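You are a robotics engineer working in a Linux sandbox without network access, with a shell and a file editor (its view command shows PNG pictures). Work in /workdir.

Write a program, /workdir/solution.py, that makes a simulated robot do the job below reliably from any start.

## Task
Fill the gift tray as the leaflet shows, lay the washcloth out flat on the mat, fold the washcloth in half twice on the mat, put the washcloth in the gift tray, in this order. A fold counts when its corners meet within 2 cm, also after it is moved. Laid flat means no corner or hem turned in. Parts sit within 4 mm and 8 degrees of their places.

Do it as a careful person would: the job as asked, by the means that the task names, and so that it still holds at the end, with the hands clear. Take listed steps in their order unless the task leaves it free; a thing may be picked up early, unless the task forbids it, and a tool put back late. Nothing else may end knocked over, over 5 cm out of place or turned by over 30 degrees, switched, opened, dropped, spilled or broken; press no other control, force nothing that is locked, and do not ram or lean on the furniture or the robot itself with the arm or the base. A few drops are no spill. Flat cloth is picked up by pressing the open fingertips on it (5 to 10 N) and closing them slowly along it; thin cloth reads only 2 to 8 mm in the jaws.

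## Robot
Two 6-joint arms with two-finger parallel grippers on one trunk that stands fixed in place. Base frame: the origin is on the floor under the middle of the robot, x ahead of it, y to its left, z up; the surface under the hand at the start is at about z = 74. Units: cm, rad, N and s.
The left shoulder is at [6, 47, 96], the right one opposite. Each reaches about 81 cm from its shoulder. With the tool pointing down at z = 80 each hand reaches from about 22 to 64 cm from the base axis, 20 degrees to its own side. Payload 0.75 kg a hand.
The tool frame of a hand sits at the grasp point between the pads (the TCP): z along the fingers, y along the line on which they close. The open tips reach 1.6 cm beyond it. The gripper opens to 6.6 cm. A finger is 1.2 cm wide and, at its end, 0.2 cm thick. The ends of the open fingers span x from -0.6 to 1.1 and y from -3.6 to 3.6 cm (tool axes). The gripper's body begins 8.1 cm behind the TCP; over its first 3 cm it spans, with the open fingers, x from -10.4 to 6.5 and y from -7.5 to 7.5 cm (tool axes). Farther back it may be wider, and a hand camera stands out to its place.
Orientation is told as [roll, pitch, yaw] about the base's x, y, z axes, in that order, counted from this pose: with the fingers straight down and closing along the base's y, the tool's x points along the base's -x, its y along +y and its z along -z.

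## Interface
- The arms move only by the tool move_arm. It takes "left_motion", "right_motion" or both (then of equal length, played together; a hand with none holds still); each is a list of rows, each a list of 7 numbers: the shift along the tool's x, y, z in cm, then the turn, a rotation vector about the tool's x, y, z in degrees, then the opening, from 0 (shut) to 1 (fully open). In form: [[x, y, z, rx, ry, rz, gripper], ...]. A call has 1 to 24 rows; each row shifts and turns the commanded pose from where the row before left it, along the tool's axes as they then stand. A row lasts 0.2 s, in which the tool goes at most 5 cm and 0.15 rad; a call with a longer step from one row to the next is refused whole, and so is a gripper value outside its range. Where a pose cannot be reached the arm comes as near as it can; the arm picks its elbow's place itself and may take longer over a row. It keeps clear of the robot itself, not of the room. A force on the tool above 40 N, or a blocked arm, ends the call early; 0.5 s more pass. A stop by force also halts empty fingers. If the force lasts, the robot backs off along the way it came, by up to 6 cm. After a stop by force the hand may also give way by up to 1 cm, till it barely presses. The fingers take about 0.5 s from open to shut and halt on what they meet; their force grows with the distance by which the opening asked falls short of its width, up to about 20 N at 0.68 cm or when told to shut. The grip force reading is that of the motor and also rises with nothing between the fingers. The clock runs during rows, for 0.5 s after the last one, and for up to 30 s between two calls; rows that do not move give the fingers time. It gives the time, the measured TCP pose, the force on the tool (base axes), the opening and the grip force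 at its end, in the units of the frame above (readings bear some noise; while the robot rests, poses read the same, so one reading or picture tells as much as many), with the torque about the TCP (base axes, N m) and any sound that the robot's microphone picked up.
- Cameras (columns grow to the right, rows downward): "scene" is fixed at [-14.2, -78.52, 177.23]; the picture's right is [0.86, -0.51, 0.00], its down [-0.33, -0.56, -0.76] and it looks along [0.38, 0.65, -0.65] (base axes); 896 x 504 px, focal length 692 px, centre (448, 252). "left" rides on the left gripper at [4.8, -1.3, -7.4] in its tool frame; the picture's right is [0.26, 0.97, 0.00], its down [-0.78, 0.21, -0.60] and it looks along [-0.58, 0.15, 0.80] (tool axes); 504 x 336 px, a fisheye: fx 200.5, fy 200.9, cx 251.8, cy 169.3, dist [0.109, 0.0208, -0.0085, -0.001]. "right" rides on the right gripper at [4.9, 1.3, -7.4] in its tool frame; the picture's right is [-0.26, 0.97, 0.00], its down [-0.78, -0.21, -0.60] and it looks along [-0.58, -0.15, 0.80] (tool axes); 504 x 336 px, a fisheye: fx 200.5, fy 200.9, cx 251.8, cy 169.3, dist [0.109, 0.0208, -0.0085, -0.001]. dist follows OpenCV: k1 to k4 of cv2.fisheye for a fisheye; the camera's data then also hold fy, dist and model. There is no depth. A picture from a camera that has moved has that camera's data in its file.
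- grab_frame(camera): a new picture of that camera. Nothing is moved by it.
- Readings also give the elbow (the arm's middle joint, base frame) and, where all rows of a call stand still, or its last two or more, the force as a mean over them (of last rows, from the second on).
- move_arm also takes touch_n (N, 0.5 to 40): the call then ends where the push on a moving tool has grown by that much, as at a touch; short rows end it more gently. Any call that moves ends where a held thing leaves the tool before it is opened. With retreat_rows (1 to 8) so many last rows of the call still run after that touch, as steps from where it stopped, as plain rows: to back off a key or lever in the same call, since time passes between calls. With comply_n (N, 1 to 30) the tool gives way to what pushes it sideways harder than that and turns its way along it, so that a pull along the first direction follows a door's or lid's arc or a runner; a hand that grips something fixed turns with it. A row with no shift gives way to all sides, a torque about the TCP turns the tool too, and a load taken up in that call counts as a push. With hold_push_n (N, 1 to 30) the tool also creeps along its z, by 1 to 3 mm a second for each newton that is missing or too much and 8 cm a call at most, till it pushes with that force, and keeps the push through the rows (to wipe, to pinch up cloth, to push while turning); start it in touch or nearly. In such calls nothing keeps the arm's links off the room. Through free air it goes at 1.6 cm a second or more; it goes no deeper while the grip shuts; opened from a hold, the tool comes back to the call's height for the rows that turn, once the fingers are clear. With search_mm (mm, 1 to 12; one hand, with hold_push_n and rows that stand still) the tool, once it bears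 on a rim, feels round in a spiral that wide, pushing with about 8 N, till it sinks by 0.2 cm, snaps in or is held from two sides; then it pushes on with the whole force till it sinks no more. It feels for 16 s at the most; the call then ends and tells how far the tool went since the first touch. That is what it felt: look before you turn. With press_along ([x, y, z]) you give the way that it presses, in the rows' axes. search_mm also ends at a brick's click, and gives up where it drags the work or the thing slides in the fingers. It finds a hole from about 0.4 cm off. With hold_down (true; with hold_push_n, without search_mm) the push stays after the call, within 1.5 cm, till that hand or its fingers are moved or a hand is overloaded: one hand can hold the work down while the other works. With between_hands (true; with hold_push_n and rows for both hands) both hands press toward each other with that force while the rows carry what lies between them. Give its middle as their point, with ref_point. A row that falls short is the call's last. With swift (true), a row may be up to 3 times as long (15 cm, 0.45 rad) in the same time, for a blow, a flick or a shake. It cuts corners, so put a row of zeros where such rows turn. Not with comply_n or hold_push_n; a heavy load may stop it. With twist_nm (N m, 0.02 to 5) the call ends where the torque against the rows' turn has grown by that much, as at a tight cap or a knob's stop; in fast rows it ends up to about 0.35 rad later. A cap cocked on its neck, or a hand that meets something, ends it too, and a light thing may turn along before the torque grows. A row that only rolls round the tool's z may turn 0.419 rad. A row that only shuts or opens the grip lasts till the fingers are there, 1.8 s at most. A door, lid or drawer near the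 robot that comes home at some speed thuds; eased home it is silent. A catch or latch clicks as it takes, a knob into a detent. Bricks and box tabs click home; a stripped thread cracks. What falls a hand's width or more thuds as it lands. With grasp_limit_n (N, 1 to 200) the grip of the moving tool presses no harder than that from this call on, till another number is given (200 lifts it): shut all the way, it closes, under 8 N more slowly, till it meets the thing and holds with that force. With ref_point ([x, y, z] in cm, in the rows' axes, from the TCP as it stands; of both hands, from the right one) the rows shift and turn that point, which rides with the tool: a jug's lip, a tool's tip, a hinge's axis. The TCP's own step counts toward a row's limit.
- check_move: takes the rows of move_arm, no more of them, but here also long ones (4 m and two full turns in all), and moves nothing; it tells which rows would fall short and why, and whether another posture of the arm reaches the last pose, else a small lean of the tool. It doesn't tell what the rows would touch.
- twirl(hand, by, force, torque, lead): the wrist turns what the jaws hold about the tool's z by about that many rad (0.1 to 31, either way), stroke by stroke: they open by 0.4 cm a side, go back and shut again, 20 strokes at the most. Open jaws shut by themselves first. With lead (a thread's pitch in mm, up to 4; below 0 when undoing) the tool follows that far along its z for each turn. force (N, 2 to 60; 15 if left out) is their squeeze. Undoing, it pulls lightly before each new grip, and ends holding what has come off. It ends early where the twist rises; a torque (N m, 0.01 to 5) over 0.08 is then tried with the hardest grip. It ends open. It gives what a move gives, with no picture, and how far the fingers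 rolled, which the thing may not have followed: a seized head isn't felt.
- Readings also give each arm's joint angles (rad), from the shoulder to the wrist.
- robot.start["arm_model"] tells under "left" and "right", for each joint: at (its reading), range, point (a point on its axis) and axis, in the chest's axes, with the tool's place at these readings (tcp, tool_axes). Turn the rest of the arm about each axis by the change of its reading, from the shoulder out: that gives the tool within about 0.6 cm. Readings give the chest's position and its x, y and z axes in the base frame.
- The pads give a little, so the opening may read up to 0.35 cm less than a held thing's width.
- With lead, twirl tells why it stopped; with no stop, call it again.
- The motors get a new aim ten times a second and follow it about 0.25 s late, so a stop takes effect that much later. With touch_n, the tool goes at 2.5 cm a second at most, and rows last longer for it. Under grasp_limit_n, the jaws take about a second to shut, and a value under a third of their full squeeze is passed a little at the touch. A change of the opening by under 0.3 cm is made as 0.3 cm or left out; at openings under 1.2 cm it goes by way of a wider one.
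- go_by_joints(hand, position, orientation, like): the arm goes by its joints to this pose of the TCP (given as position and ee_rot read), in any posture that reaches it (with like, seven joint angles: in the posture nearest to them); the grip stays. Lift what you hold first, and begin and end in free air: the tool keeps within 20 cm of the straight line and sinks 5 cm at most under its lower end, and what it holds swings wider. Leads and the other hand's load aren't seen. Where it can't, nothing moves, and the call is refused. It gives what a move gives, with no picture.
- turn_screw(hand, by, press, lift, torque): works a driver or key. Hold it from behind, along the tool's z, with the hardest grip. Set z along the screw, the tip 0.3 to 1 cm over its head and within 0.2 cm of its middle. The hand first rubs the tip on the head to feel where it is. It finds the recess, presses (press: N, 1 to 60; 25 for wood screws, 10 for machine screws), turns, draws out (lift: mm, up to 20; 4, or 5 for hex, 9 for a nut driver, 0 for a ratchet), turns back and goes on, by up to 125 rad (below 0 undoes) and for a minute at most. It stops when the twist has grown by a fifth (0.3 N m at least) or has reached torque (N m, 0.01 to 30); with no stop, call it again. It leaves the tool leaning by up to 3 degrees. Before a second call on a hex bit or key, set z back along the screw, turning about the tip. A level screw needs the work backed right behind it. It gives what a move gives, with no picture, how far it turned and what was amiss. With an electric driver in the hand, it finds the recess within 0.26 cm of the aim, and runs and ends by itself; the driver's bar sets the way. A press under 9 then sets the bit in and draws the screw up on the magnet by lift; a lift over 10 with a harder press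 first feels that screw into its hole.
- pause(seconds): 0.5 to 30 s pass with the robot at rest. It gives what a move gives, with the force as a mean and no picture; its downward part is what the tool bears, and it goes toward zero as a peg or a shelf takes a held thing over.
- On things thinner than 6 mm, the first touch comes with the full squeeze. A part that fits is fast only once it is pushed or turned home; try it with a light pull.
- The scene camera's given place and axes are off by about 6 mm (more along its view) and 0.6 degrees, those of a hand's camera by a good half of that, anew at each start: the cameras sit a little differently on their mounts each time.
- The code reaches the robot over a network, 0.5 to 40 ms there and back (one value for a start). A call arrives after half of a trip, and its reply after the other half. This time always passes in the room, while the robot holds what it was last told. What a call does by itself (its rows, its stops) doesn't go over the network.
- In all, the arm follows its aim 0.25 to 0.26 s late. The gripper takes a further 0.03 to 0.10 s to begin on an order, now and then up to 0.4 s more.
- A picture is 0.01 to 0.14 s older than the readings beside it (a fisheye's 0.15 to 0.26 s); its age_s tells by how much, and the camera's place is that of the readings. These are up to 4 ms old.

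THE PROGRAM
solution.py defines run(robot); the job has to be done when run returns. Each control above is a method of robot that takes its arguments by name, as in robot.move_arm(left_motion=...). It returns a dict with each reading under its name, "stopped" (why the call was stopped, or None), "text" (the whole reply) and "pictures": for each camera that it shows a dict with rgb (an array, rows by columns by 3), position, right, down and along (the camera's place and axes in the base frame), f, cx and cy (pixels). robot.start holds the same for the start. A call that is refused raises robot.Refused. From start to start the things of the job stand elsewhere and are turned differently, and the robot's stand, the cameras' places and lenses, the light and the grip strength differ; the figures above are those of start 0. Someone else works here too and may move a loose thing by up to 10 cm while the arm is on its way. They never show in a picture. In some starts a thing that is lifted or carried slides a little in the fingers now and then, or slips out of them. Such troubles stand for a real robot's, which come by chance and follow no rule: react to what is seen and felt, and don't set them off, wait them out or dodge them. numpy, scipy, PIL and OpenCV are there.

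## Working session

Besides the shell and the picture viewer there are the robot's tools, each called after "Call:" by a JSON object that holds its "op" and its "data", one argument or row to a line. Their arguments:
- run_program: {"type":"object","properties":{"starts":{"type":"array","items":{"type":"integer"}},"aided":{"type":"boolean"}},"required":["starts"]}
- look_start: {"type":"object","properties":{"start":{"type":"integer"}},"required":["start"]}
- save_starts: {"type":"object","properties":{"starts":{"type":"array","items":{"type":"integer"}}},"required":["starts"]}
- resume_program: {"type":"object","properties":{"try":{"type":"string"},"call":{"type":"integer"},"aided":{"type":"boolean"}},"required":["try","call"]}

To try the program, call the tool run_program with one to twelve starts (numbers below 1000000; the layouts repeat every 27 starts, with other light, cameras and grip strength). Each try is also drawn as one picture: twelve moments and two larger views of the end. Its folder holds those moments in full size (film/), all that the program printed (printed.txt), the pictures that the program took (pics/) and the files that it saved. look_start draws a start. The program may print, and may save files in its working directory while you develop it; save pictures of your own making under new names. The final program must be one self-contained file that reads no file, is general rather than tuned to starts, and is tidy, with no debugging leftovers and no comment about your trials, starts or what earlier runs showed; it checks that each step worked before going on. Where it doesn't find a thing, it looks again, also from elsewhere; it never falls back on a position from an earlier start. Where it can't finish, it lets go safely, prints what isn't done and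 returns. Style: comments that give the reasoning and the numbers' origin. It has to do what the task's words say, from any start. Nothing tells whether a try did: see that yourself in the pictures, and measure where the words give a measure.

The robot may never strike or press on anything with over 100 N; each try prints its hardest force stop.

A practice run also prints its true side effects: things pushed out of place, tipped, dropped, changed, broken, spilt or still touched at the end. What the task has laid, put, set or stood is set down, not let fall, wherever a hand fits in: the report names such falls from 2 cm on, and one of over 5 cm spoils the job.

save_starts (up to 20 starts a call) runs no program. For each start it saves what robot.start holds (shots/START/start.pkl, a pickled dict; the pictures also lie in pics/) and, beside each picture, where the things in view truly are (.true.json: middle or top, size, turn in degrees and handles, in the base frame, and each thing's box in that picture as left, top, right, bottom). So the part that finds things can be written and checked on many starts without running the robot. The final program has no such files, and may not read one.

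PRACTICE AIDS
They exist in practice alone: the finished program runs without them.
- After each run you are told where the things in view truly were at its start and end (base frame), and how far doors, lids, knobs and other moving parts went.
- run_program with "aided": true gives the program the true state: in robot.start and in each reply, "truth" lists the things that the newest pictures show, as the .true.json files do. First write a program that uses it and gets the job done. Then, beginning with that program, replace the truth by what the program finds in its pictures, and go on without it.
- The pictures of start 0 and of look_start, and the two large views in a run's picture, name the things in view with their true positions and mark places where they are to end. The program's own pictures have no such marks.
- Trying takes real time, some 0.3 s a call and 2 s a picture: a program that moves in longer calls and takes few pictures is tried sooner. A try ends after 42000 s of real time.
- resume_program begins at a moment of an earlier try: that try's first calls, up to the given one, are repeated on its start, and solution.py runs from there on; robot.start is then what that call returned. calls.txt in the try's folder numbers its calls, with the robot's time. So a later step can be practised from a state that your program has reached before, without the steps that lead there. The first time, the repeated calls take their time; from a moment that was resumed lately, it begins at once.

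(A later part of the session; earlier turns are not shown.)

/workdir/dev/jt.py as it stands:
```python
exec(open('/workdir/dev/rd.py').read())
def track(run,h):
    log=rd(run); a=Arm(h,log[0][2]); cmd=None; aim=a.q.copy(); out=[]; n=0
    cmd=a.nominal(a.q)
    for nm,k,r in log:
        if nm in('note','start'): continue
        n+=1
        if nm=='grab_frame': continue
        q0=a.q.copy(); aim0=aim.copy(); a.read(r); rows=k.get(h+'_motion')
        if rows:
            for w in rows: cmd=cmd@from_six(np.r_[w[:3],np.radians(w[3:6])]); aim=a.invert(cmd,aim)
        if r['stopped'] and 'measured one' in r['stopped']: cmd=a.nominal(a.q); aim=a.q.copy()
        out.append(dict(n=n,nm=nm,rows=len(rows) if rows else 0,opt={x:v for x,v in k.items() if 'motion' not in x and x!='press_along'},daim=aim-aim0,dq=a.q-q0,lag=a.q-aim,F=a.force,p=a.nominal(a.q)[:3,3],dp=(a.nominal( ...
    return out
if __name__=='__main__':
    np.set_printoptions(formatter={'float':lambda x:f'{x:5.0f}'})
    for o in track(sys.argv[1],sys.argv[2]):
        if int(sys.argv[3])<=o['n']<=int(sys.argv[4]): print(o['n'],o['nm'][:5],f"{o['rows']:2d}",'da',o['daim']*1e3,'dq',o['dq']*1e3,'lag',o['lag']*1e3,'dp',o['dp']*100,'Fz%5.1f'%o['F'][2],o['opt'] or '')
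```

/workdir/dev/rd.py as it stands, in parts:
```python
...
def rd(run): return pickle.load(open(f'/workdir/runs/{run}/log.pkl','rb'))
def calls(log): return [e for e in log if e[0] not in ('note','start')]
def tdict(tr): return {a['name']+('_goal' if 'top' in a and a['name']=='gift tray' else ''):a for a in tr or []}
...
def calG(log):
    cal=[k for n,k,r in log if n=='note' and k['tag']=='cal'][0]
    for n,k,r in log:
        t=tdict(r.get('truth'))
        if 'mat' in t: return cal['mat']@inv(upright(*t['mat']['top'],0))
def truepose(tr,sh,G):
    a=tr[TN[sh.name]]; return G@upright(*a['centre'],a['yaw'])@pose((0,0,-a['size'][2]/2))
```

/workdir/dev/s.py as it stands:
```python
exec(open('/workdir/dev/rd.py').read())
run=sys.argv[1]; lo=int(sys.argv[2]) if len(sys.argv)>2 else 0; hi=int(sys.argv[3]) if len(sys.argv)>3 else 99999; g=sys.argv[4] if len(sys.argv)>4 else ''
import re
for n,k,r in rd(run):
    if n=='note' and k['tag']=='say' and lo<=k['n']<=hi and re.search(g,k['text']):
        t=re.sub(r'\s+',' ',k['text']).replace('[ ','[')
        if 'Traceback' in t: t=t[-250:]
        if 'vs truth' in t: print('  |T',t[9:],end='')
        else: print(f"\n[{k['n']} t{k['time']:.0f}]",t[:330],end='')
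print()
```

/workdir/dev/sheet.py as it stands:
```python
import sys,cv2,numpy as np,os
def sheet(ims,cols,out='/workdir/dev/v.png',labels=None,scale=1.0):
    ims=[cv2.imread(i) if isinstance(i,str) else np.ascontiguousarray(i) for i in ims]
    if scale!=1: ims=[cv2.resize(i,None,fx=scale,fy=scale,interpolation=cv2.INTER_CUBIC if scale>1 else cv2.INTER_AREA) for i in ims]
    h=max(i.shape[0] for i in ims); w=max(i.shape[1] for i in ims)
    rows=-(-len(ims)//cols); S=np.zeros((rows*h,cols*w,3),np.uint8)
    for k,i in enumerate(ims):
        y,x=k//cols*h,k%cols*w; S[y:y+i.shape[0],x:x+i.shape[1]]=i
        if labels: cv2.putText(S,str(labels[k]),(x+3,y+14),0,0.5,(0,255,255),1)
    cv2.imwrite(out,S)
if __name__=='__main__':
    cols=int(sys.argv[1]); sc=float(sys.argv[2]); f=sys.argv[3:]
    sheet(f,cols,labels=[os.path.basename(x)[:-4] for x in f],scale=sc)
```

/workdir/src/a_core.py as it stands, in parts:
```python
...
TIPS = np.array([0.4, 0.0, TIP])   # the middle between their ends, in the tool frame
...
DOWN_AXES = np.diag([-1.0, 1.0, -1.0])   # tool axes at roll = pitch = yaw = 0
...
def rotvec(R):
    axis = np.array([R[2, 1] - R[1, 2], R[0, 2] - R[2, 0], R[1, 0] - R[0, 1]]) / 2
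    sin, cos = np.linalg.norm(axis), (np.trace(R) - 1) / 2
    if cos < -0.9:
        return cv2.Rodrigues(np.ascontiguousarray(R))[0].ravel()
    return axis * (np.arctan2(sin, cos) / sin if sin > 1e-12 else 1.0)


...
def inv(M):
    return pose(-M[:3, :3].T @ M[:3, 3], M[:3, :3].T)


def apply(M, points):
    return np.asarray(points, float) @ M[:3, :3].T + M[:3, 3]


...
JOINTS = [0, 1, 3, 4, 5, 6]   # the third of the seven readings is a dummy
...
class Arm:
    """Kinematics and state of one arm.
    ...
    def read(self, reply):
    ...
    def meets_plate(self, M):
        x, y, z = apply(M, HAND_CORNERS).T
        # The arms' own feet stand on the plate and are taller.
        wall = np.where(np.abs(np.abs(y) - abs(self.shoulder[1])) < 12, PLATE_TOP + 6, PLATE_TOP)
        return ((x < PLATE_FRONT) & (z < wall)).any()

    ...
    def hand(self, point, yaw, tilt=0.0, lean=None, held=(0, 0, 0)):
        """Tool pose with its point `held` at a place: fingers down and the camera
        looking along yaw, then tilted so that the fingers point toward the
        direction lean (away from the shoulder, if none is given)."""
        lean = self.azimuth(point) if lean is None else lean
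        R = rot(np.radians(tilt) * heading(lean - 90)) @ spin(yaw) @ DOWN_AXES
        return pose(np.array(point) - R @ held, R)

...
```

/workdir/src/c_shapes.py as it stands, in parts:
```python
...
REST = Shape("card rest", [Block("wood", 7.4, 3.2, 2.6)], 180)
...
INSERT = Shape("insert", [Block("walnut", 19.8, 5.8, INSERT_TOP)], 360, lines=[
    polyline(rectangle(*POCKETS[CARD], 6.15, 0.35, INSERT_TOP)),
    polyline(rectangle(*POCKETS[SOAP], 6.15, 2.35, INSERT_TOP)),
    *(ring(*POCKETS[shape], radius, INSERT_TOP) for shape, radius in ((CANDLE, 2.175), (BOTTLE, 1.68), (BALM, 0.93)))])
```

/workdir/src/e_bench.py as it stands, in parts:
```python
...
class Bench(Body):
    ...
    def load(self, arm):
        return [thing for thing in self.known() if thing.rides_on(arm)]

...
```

```bash
cd /workdir; python3 dev/jt.py 010_start54 left 79 86 | cut -c1-175;python3 dev/jt.py 010_start54 left 107 114 | cut -c1-175; python3 - <<'E'
import cv2,numpy as np,glob,sys
sys.path.insert(0,'/workdir/dev')
from sheet import sheet
R=[]
for s in list(range(40))+list(range(100,120)):
    for c in ('left','right'):
        im=cv2.imread(f'/workdir/shots/{s}/pics/000_{c}.png') 
        import pickle
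        im=pickle.load(open(f'/workdir/shots/{s}/start.pkl','rb'))['pictures'][c]['rgb']
        R.append(((im.max(2)>=250).mean(),np.median(im[40:250,100:400]),s,c,im))
R.sort(key=lambda r:-r[0]); print([(round(r[0],2),r[2],r[3][0]) for r in R[:24]])
D=sorted(R,key=lambda r:np.percentile(r[4],90))
L=R[:8]+D[:4]
sheet([r[4][:,:,::-1] for r in L],4,labels=[f'{r[2]} {r[3]}' for r in L],scale=0.7)
E
```

```text
79 move_ 16 da [  280   458   276   156  -724 -1632] dq [  279   456   266   147  -722 -1620] lag [    4   -17    -1    -3    -2     4] dp [  120  -789 -1697] Fz  0.6 
80 pause  0 da [    0     0     0     0     0     0] dq [    1     5     1     1    -8     2] lag [    6   -12     1    -2   -10     6] dp [    3    -2   -13] Fz  0.9 {'second
82 move_  1 da [   23    69     9    33   -78   -38] dq [    9    76     7    37   -79   -44] lag [   -9    -5    -2     2   -11     1] dp [    6   -38  -185] Fz -0.6 
83 move_  1 da [    1    -1     1     1   -10    -1] dq [    2     3    -0     6    -8   -11] lag [   -8    -1    -3     7   -10   -10] dp [    9   -10    -7] Fz  0.4 
84 move_  1 da [    1   -14    -0    -7    -0     6] dq [    1    -4     0   -11     4     6] lag [   -8     9    -2     3    -5    -9] dp [   -4     8     8] Fz -1.7 
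85 move_  2 da [    4    80     5    32   -62   -29] dq [    0    36     0    12   -42   -11] lag [  -12   -34    -7   -17    16     9] dp [   23    -3   -85] Fz 31.1 
86 move_  2 da [  -27  -138   -13   -52   130    46] dq [  -18   -95    -4   -30   110    26] lag [   -3     9     2     5    -5   -12] dp [  -36    46   229] Fz -1.6 
107 move_ 16 da [  297   418   300   149  -732 -1648] dq [  299   405   290   143  -720 -1635] lag [   -1   -15    -9    -2     5     1] dp [   31  -827 -1645] Fz  0.7 
108 pause  0 da [    0     0     0     0     0     0] dq [    1     2     3     3    -8     1] lag [   -0   -13    -6     1    -3     2] dp [   -3    -3   -10] Fz  2.1 {'secon
110 move_  1 da [   17    68    16    32   -80   -36] dq [   10    72    14    21   -80   -25] lag [   -7   -10    -7   -10    -3    13] dp [  -22   -18  -187] Fz  1.7 
111 move_  1 da [    0     7     1     3    -9    -2] dq [    4     4     4     3    -8    -1] lag [   -3   -13    -3   -10    -2    14] dp [  -12    -6   -15] Fz  0.8 
112 move_  1 da [  -19     1    -0    -1    -1     1] dq [  -14     3    -1    19    -2   -24] lag [    1   -12    -4    10    -3   -12] dp [   12    13    -4] Fz  0.5 
113 move_  2 da [   25    59     5    25   -62   -23] dq [    6    25     2    -1   -29     4] lag [  -18   -45    -7   -16    30    15] dp [    5    -3   -60] Fz 37.6 
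114 move_  2 da [   -1  -138    -1   -49   139    47] dq [   11   -94     5   -30   103    27] lag [   -5    -1    -1     4    -7    -4] dp [  -86   -11   204] Fz -0.9 
[(np.float64(0.19), 15, 'l'), (np.float64(0.17), 107, 'l'), (np.float64(0.15), 15, 'r'), (np.float64(0.14), 102, 'r'), (np.float64(0.11), 7, 'r'), (np.float64(0.11), 27, 'r'), (np.float64(0.1), 37, 'r'), (np.float64(0.09), 26, 'r'), (np.float64(0.09), 11, 'r'), (np.float64(0.09), 3, 'r'), (np.float64(0.09), 14, 'r'), (np.float64(0.08), 102, 'l'), (np.float64(0.08), 27, 'l'), (np.float64(0.08), 101, 'r'), (np.float64(0.07), 25, 'r'), (np.float64(0.07), 9, 'r'), (np.float64(0.07), 108, 'l'), (np.float64(0.07), 6, 'r'), (np.float64(0.06), 39, 'l'), (np.float64(0.06), 26, 'l'), (np.float64(0.06), 113, 'l'), (np.float64(0.06), 4, 'r'), (np.float64(0.06), 37, 'l'), (np.float64(0.06), 118, 'r')]
```

View /workdir/dev/v.png

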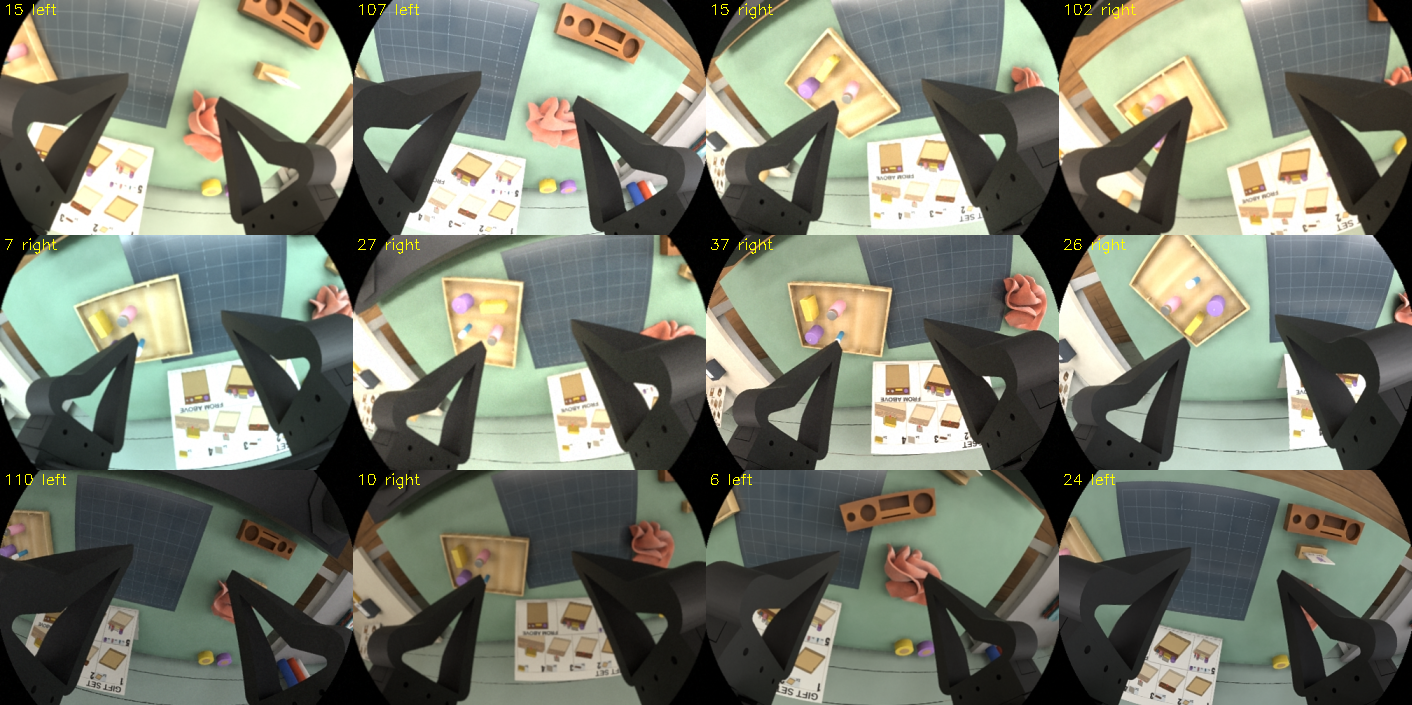

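```bash
cd /workdir; python3 - <<'E'
exec(open('/workdir/dev/rd.py').read())
run='010_start54'; log=rd(run); G=calG(log); cal=[k for n,k,r in log if n=='note' and k['tag']=='cal'][0]
a=Arm('left',log[0][2]); a.errors=cal['errors']['left']; print(a.errors[:6]); n=0; tr={}
for nm,k,r in log:
    if nm in('note','start'): continue
    n+=1; tr.update(tdict(r.get('truth')))
    if nm!='grab_frame': a.read(r)
    if (79<=n<=86 or 107<=n<=114 or 55<=n<=59) and nm!='grab_frame':
        T=truepose(tr,INSERT if n>60 else REST,G); L=inv(T)@a.tool
        print(n,apply(L,TIPS),np.degrees(rotvec(L[:3,:3]@np.diag([1,-1,-1.]) if L[0,0]>0 else L[:3,:3]@DOWN_AXES)),a.q,np.array(r['left_joint angles'])[JOINTS]-a.q, k.get('left_motion',[[0]*7])[0][:3] and np.sum(k.get('left_motion',[[0]*7]),0)[:6])
E
```

```text
[ 0.01  0.01 -0.   -0.01 -0.03  0.04]
55 [-0.19  0.31  8.82] [ 0.95 -0.09  0.36] [ 0.22 -0.01  2.38  0.02  0.78 -1.7 ] [ 0.  0.  0. -0. -0.  0.] [-0.15  0.17  1.84  0.12  0.1  -0.17]
56 [-0.27  0.21  8.5 ] [0.68 0.3  0.46] [ 0.23  0.    2.38  0.01  0.77 -1.69] [-0.  0. -0. -0.  0. -0.] [ 0.06 -0.02  0.28  0.14  0.16  0.17]
57 [-0.12  0.28  8.46] [ 0.72 -0.08 -0.05] [ 0.23  0.01  2.38  0.02  0.77 -1.7 ] [-0.  0. -0.  0.  0. -0.] [-0.16  0.02 -0.   -0.05 -0.46  0.47]
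58 [-0.26  0.57  0.84] [0.57 0.18 0.14] [ 0.23  0.27  2.41  0.01  0.48 -1.69] [ 0.  0.  0. -0.  0.  0.] [ 0.2   0.2   7.4   0.03  0.31 -0.99]
59 [-0.21  0.05  0.81] [0.69 0.17 0.25] [ 0.23  0.27  2.42  0.01  0.48 -1.69] [ 0.  0. -0. -0.  0.  0.] [0. 0. 0. 0. 0. 0.]
79 [-0.35  1.02  5.93] [ 0.95 -5.06  0.91] [ 0.21 -0.    2.53  0.16  0.61 -1.44] [ 0.  0. -0. -0.  0.  0.] [ -3.16  -5.12  17.68   4.72  -1.04 101.97]
80 [-0.32  1.05  5.8 ] [ 1.07 -5.07  1.03] [ 0.21  0.    2.53  0.16  0.6  -1.44] [-0.  0. -0.  0.  0. -0.] [0 0 0 0 0 0]
82 [0.06 1.08 3.94] [ 0.9  -5.43  0.2 ] [ 0.22  0.08  2.54  0.2   0.52 -1.48] [-0.  0. -0.  0.  0. -0.] [-0.5  -0.04  1.78  0.04 -0.32  1.54]
83 [0.17 1.17 3.87] [ 1.16 -5.6  -0.19] [ 0.22  0.08  2.54  0.2   0.51 -1.49] [-0.  0. -0. -0.  0. -0.] [-0.04  0.17 -0.02 -0.57 -0.08  0.04]
84 [0.09 1.14 3.95] [ 1.16 -5.32 -0.47] [ 0.22  0.08  2.54  0.19  0.52 -1.49] [ 0. -0. -0. -0.  0.  0.] [-0.05  0.23 -0.33 -0.82 -0.    0.16]
85 [0.13 1.37 3.11] [ 1.51 -5.33 -0.3 ] [ 0.22  0.11  2.54  0.2   0.48 -1.5 ] [-0.  0. -0.  0. -0. -0.] [ 0.1  -0.33  1.93  1.21  0.09 -0.22]
86 [-0.36  1.03  5.4 ] [ 0.91 -5.31  0.22] [ 0.2   0.02  2.53  0.17  0.59 -1.47] [-0.  0. -0.  0.  0. -0.] [ 0.29  0.35 -3.46 -1.2  -0.07 -0.77]
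107 [-0.37  0.79  5.86] [ 1.23 -5.02  0.63] [ 0.21 -0.    2.54  0.16  0.6  -1.44] [-0. -0. -0.  0.  0. -0.] [ -2.81  -5.68  17.32   3.63  -1.81 104.01]
108 [-0.34  0.76  5.76] [ 1.34 -5.08  0.75] [ 0.21 -0.    2.54  0.16  0.59 -1.44] [-0.  0. -0.  0.  0. -0.] [0 0 0 0 0 0]
110 [-0.18  0.52  3.88] [ 1.03 -4.95  0.14] [ 0.22  0.07  2.56  0.18  0.51 -1.47] [-0. -0. -0.  0.  0. -0.] [-0.25 -0.27  1.82  0.28 -0.2   1.05]
111 [-0.13  0.4   3.73] [ 1.02 -4.95  0.02] [ 0.23  0.07  2.56  0.18  0.5  -1.47] [-0.  0. -0. -0.  0. -0.] [ 0.01  0.02  0.17 -0.06 -0.01 -0.04]
112 [-0.26  0.52  3.68] [ 1.02 -5.42  0.43] [ 0.21  0.08  2.56  0.2   0.5  -1.49] [-0.  0. -0. -0.  0. -0.] [ 0.41  0.15 -0.01 -0.1  -0.   -1.11]
113 [-0.23  0.58  3.08] [ 1.2  -5.16  0.43] [ 0.22  0.1   2.56  0.2   0.47 -1.49] [-0.  0. -0. -0.  0.  0.] [-0.4  -0.13  1.44  0.09  0.05  1.12]
114 [-0.17 -0.31  5.12] [ 0.31 -5.02 -0.62] [ 0.23  0.01  2.57  0.17  0.58 -1.46] [ 0.  0. -0. -0.  0.  0.] [-0.12 -0.55 -3.1   0.19  0.07  0.44]
```

```bash
cd /workdir; python3 dev/s.py 008_start3 | cut -c1-400; python3 - <<'E'
exec(open('/workdir/dev/rd.py').read())
log=rd('010_start54'); C=calls(log); print(C[81][2]['text'][:900])
a=Arm('left',log[0][2])
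for y,z,tilt,lean in ((40,74.6,0,0),(12,74.6,0,0),(12,77,0,0),(12,81,0,0),(12,74.6,20,180)):
    print(y,z,tilt,[round(min([x for x in np.arange(15,33,.25) if not a.meets_plate(a.hand((x,y,z),yaw,tilt,lean,TIPS))]),1) for yaw in range(-180,180,30)])
E
```

```text
[33 t27] left hand would fall short: row 18, 19, 20, 21, 22, 23, 24 (row 18: the arm would meet the robot's body; short by 0.8 cm and 0.0 rad; no clear posture reaches the last pose from here)
[38 t27] 40 74.6 0 0 27.8b 24.0b 24.8b 24.8b 24.8b 23.2b 23.2b 23.2b 24.8b 24.8b 24.8b 27.8b
[50 t27] 40 74.6 20 180 21.8b 21.0b 22.5b 21.8b 22.5b 21.0b 18.8b 21.0b 22.5b 21.8b 22.5b 21.8b
[61 t27] 40 74.6 15 -60 30.8b -- 27.0b 27.0b 27.0b 25.5b 25.5b 24.0b 26.2b 27.0b 27.0b 30.0b
[72 t27] 12 74.6 0 0 21.8b 23.2b 24.8b 25.5b 25.5b 23.2b 24.0b 23.2b 24.8b 25.5b -- 24.0b
[84 t27] 12 74.6 20 180 19.5b 21.0b 22.5b 21.8b 22.5b 21.0b 18.8b 21.0b 22.5b 21.8b 22.5b 21.0b
[96 t27] 12 74.6 15 -60 30.0b 25.5b 27.0b 27.0b 27.0b 25.5b 25.5b 24.0b 27.0b 27.0b 27.0b 30.0b
[107 t27] 12 77 0 0 21.8b 23.2b 24.8b 24.0b 24.8b 23.2b 21.0b 23.2b 24.8b 24.0b -- 24.0b
[118 t27] 12 81 0 0 19.5b 21.0b 22.5b 22.5b 22.5b 21.0b 19.5b 21.0b 22.5b 22.5b -- 21.8b
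[118 t27] -8 74.6 0 0 -- -- -- -- -- -- -- -- -- -- -- --
[118 t27] -8 74.6 20 180 -- -- -- -- -- -- -- -- -- -- -- --
[129 t27] -8 74.6 15 -60 30.8b 25.5b 27.0b 27.0b 27.0b 25.5b 25.5b 24.0b 27.0b 27.0b -- 30.0b
[134 t34] w 0.55 [0.8 0.2 4.6]
[135 t37] F [-1.9 1.5 -0.9] [0.09 0.42 -0.13]
[142 t42] [4.91 10.51 -0.1 0. 0. 0. ]
time: 103.7
left_position: [28.6, 39.98, 79.62]
left_ee_rot: [-0.014, -0.098, -1.529]
left_contact_force: [0.7, 1.1, -0.6]
left_ft_torque: [0.01, 0.04, 0.01]
left_gripper_width: 6.59
left_gripper_force: 0.1
left_joint angles: [0.218, 0.079, 0.0, 2.536, 0.197, 0.524, -1.484]
left_elbow: [14.1, 45.2, 125.39]
right_position: [29.91, -37.76, 102.23]
right_ee_rot: [-0.082, -0.18, 0.871]
right_contact_force: [0.3, -0.3, -0.4]
right_ft_torque: [-0.01, 0.01, -0.01]
right_gripper_width: 6.59
right_gripper_force: 0.0
right_joint angles: [0.356, -0.463, 0.0, 2.157, 0.017, 1.251, -0.513]
right_elbow: [-1.61, -49.79, 125.51]
left joints allow a turn about the tool's z of: [1.571, -4.538]
chest position: [0.02, -0.0, 96.01]
chest axes: [[1.0, 0.0, 0.0], [0.0, 1.0, 0.0], [0.0, 0.0, 1.0]]
40 74.6 0 [np.float64(29.0), np.float64(28.8), np.float64(27.2), np.float64(26.2), np.float64(26.8), np.float64(25.0), np.float64(25.0), np.float64(25.0), np.float64(26.8), np.float64(26.2), np.float64(27.2), np.float64(28.8)]
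12 74.6 0 [np.float64(22.5), np.float64(25.8), np.float64(27.2), np.float64(26.2), np.float64(26.8), np.float64(25.0), np.float64(25.0), np.float64(25.0), np.float64(26.8), np.float64(26.2), np.float64(27.2), np.float64(25.8)]
12 77 0 [np.float64(22.5), np.float64(25.8), np.float64(27.2), np.float64(26.2), np.float64(26.8), np.float64(25.0), np.float64(21.8), np.float64(25.0), np.float64(26.8), np.float64(26.2), np.float64(27.2), np.float64(25.8)]
12 81 0 [np.float64(20.8), np.float64(23.0), np.float64(24.0), np.float64(23.8), np.float64(24.0), np.float64(22.8), np.float64(20.5), np.float64(22.8), np.float64(24.0), np.float64(23.8), np.float64(24.0), np.float64(23.0)]
12 74.6 20 [np.float64(20.5), np.float64(23.5), np.float64(24.8), np.float64(23.8), np.float64(24.2), np.float64(22.8), np.float64(22.0), np.float64(22.8), np.float64(24.2), np.float64(23.8), np.float64(24.8), np.float64(23.5)]
```

```bash
cd /workdir && ls && ls src dev && wc -l src/*
```

```text
dev
pics
runs
shots
solution.py
src
start0
dev:
build.sh
cal1.py
cal2.pkl
cal2.py
cal3.py
col.pkl
col.py
e2.py
e3.py
e4.py
e5.py
e6.py
e7.py
explib.py
fing.py
geo.py
jt.py
lay.py
lay2.py
log.py
m0.png
m12.png
m18.png
m24.png
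m6.png
meas.py
mock.py
mont.py
ov.py
rd.py
s.py
sheet.py
show.py
t_cal.py
t_find.py
t_mat.py
t_mock5.py
t_mock7.py
truth.py
v.png
v1.png
xc.py

src:
a_core.py
b_view.py
c_shapes.py
d_things.py
e_bench.py
f_tray.py
g_cloth.py
  429 src/a_core.py
  322 src/b_view.py
   96 src/c_shapes.py
  150 src/d_things.py
  415 src/e_bench.py
  233 src/f_tray.py
   11 src/g_cloth.py
 1656 total
```

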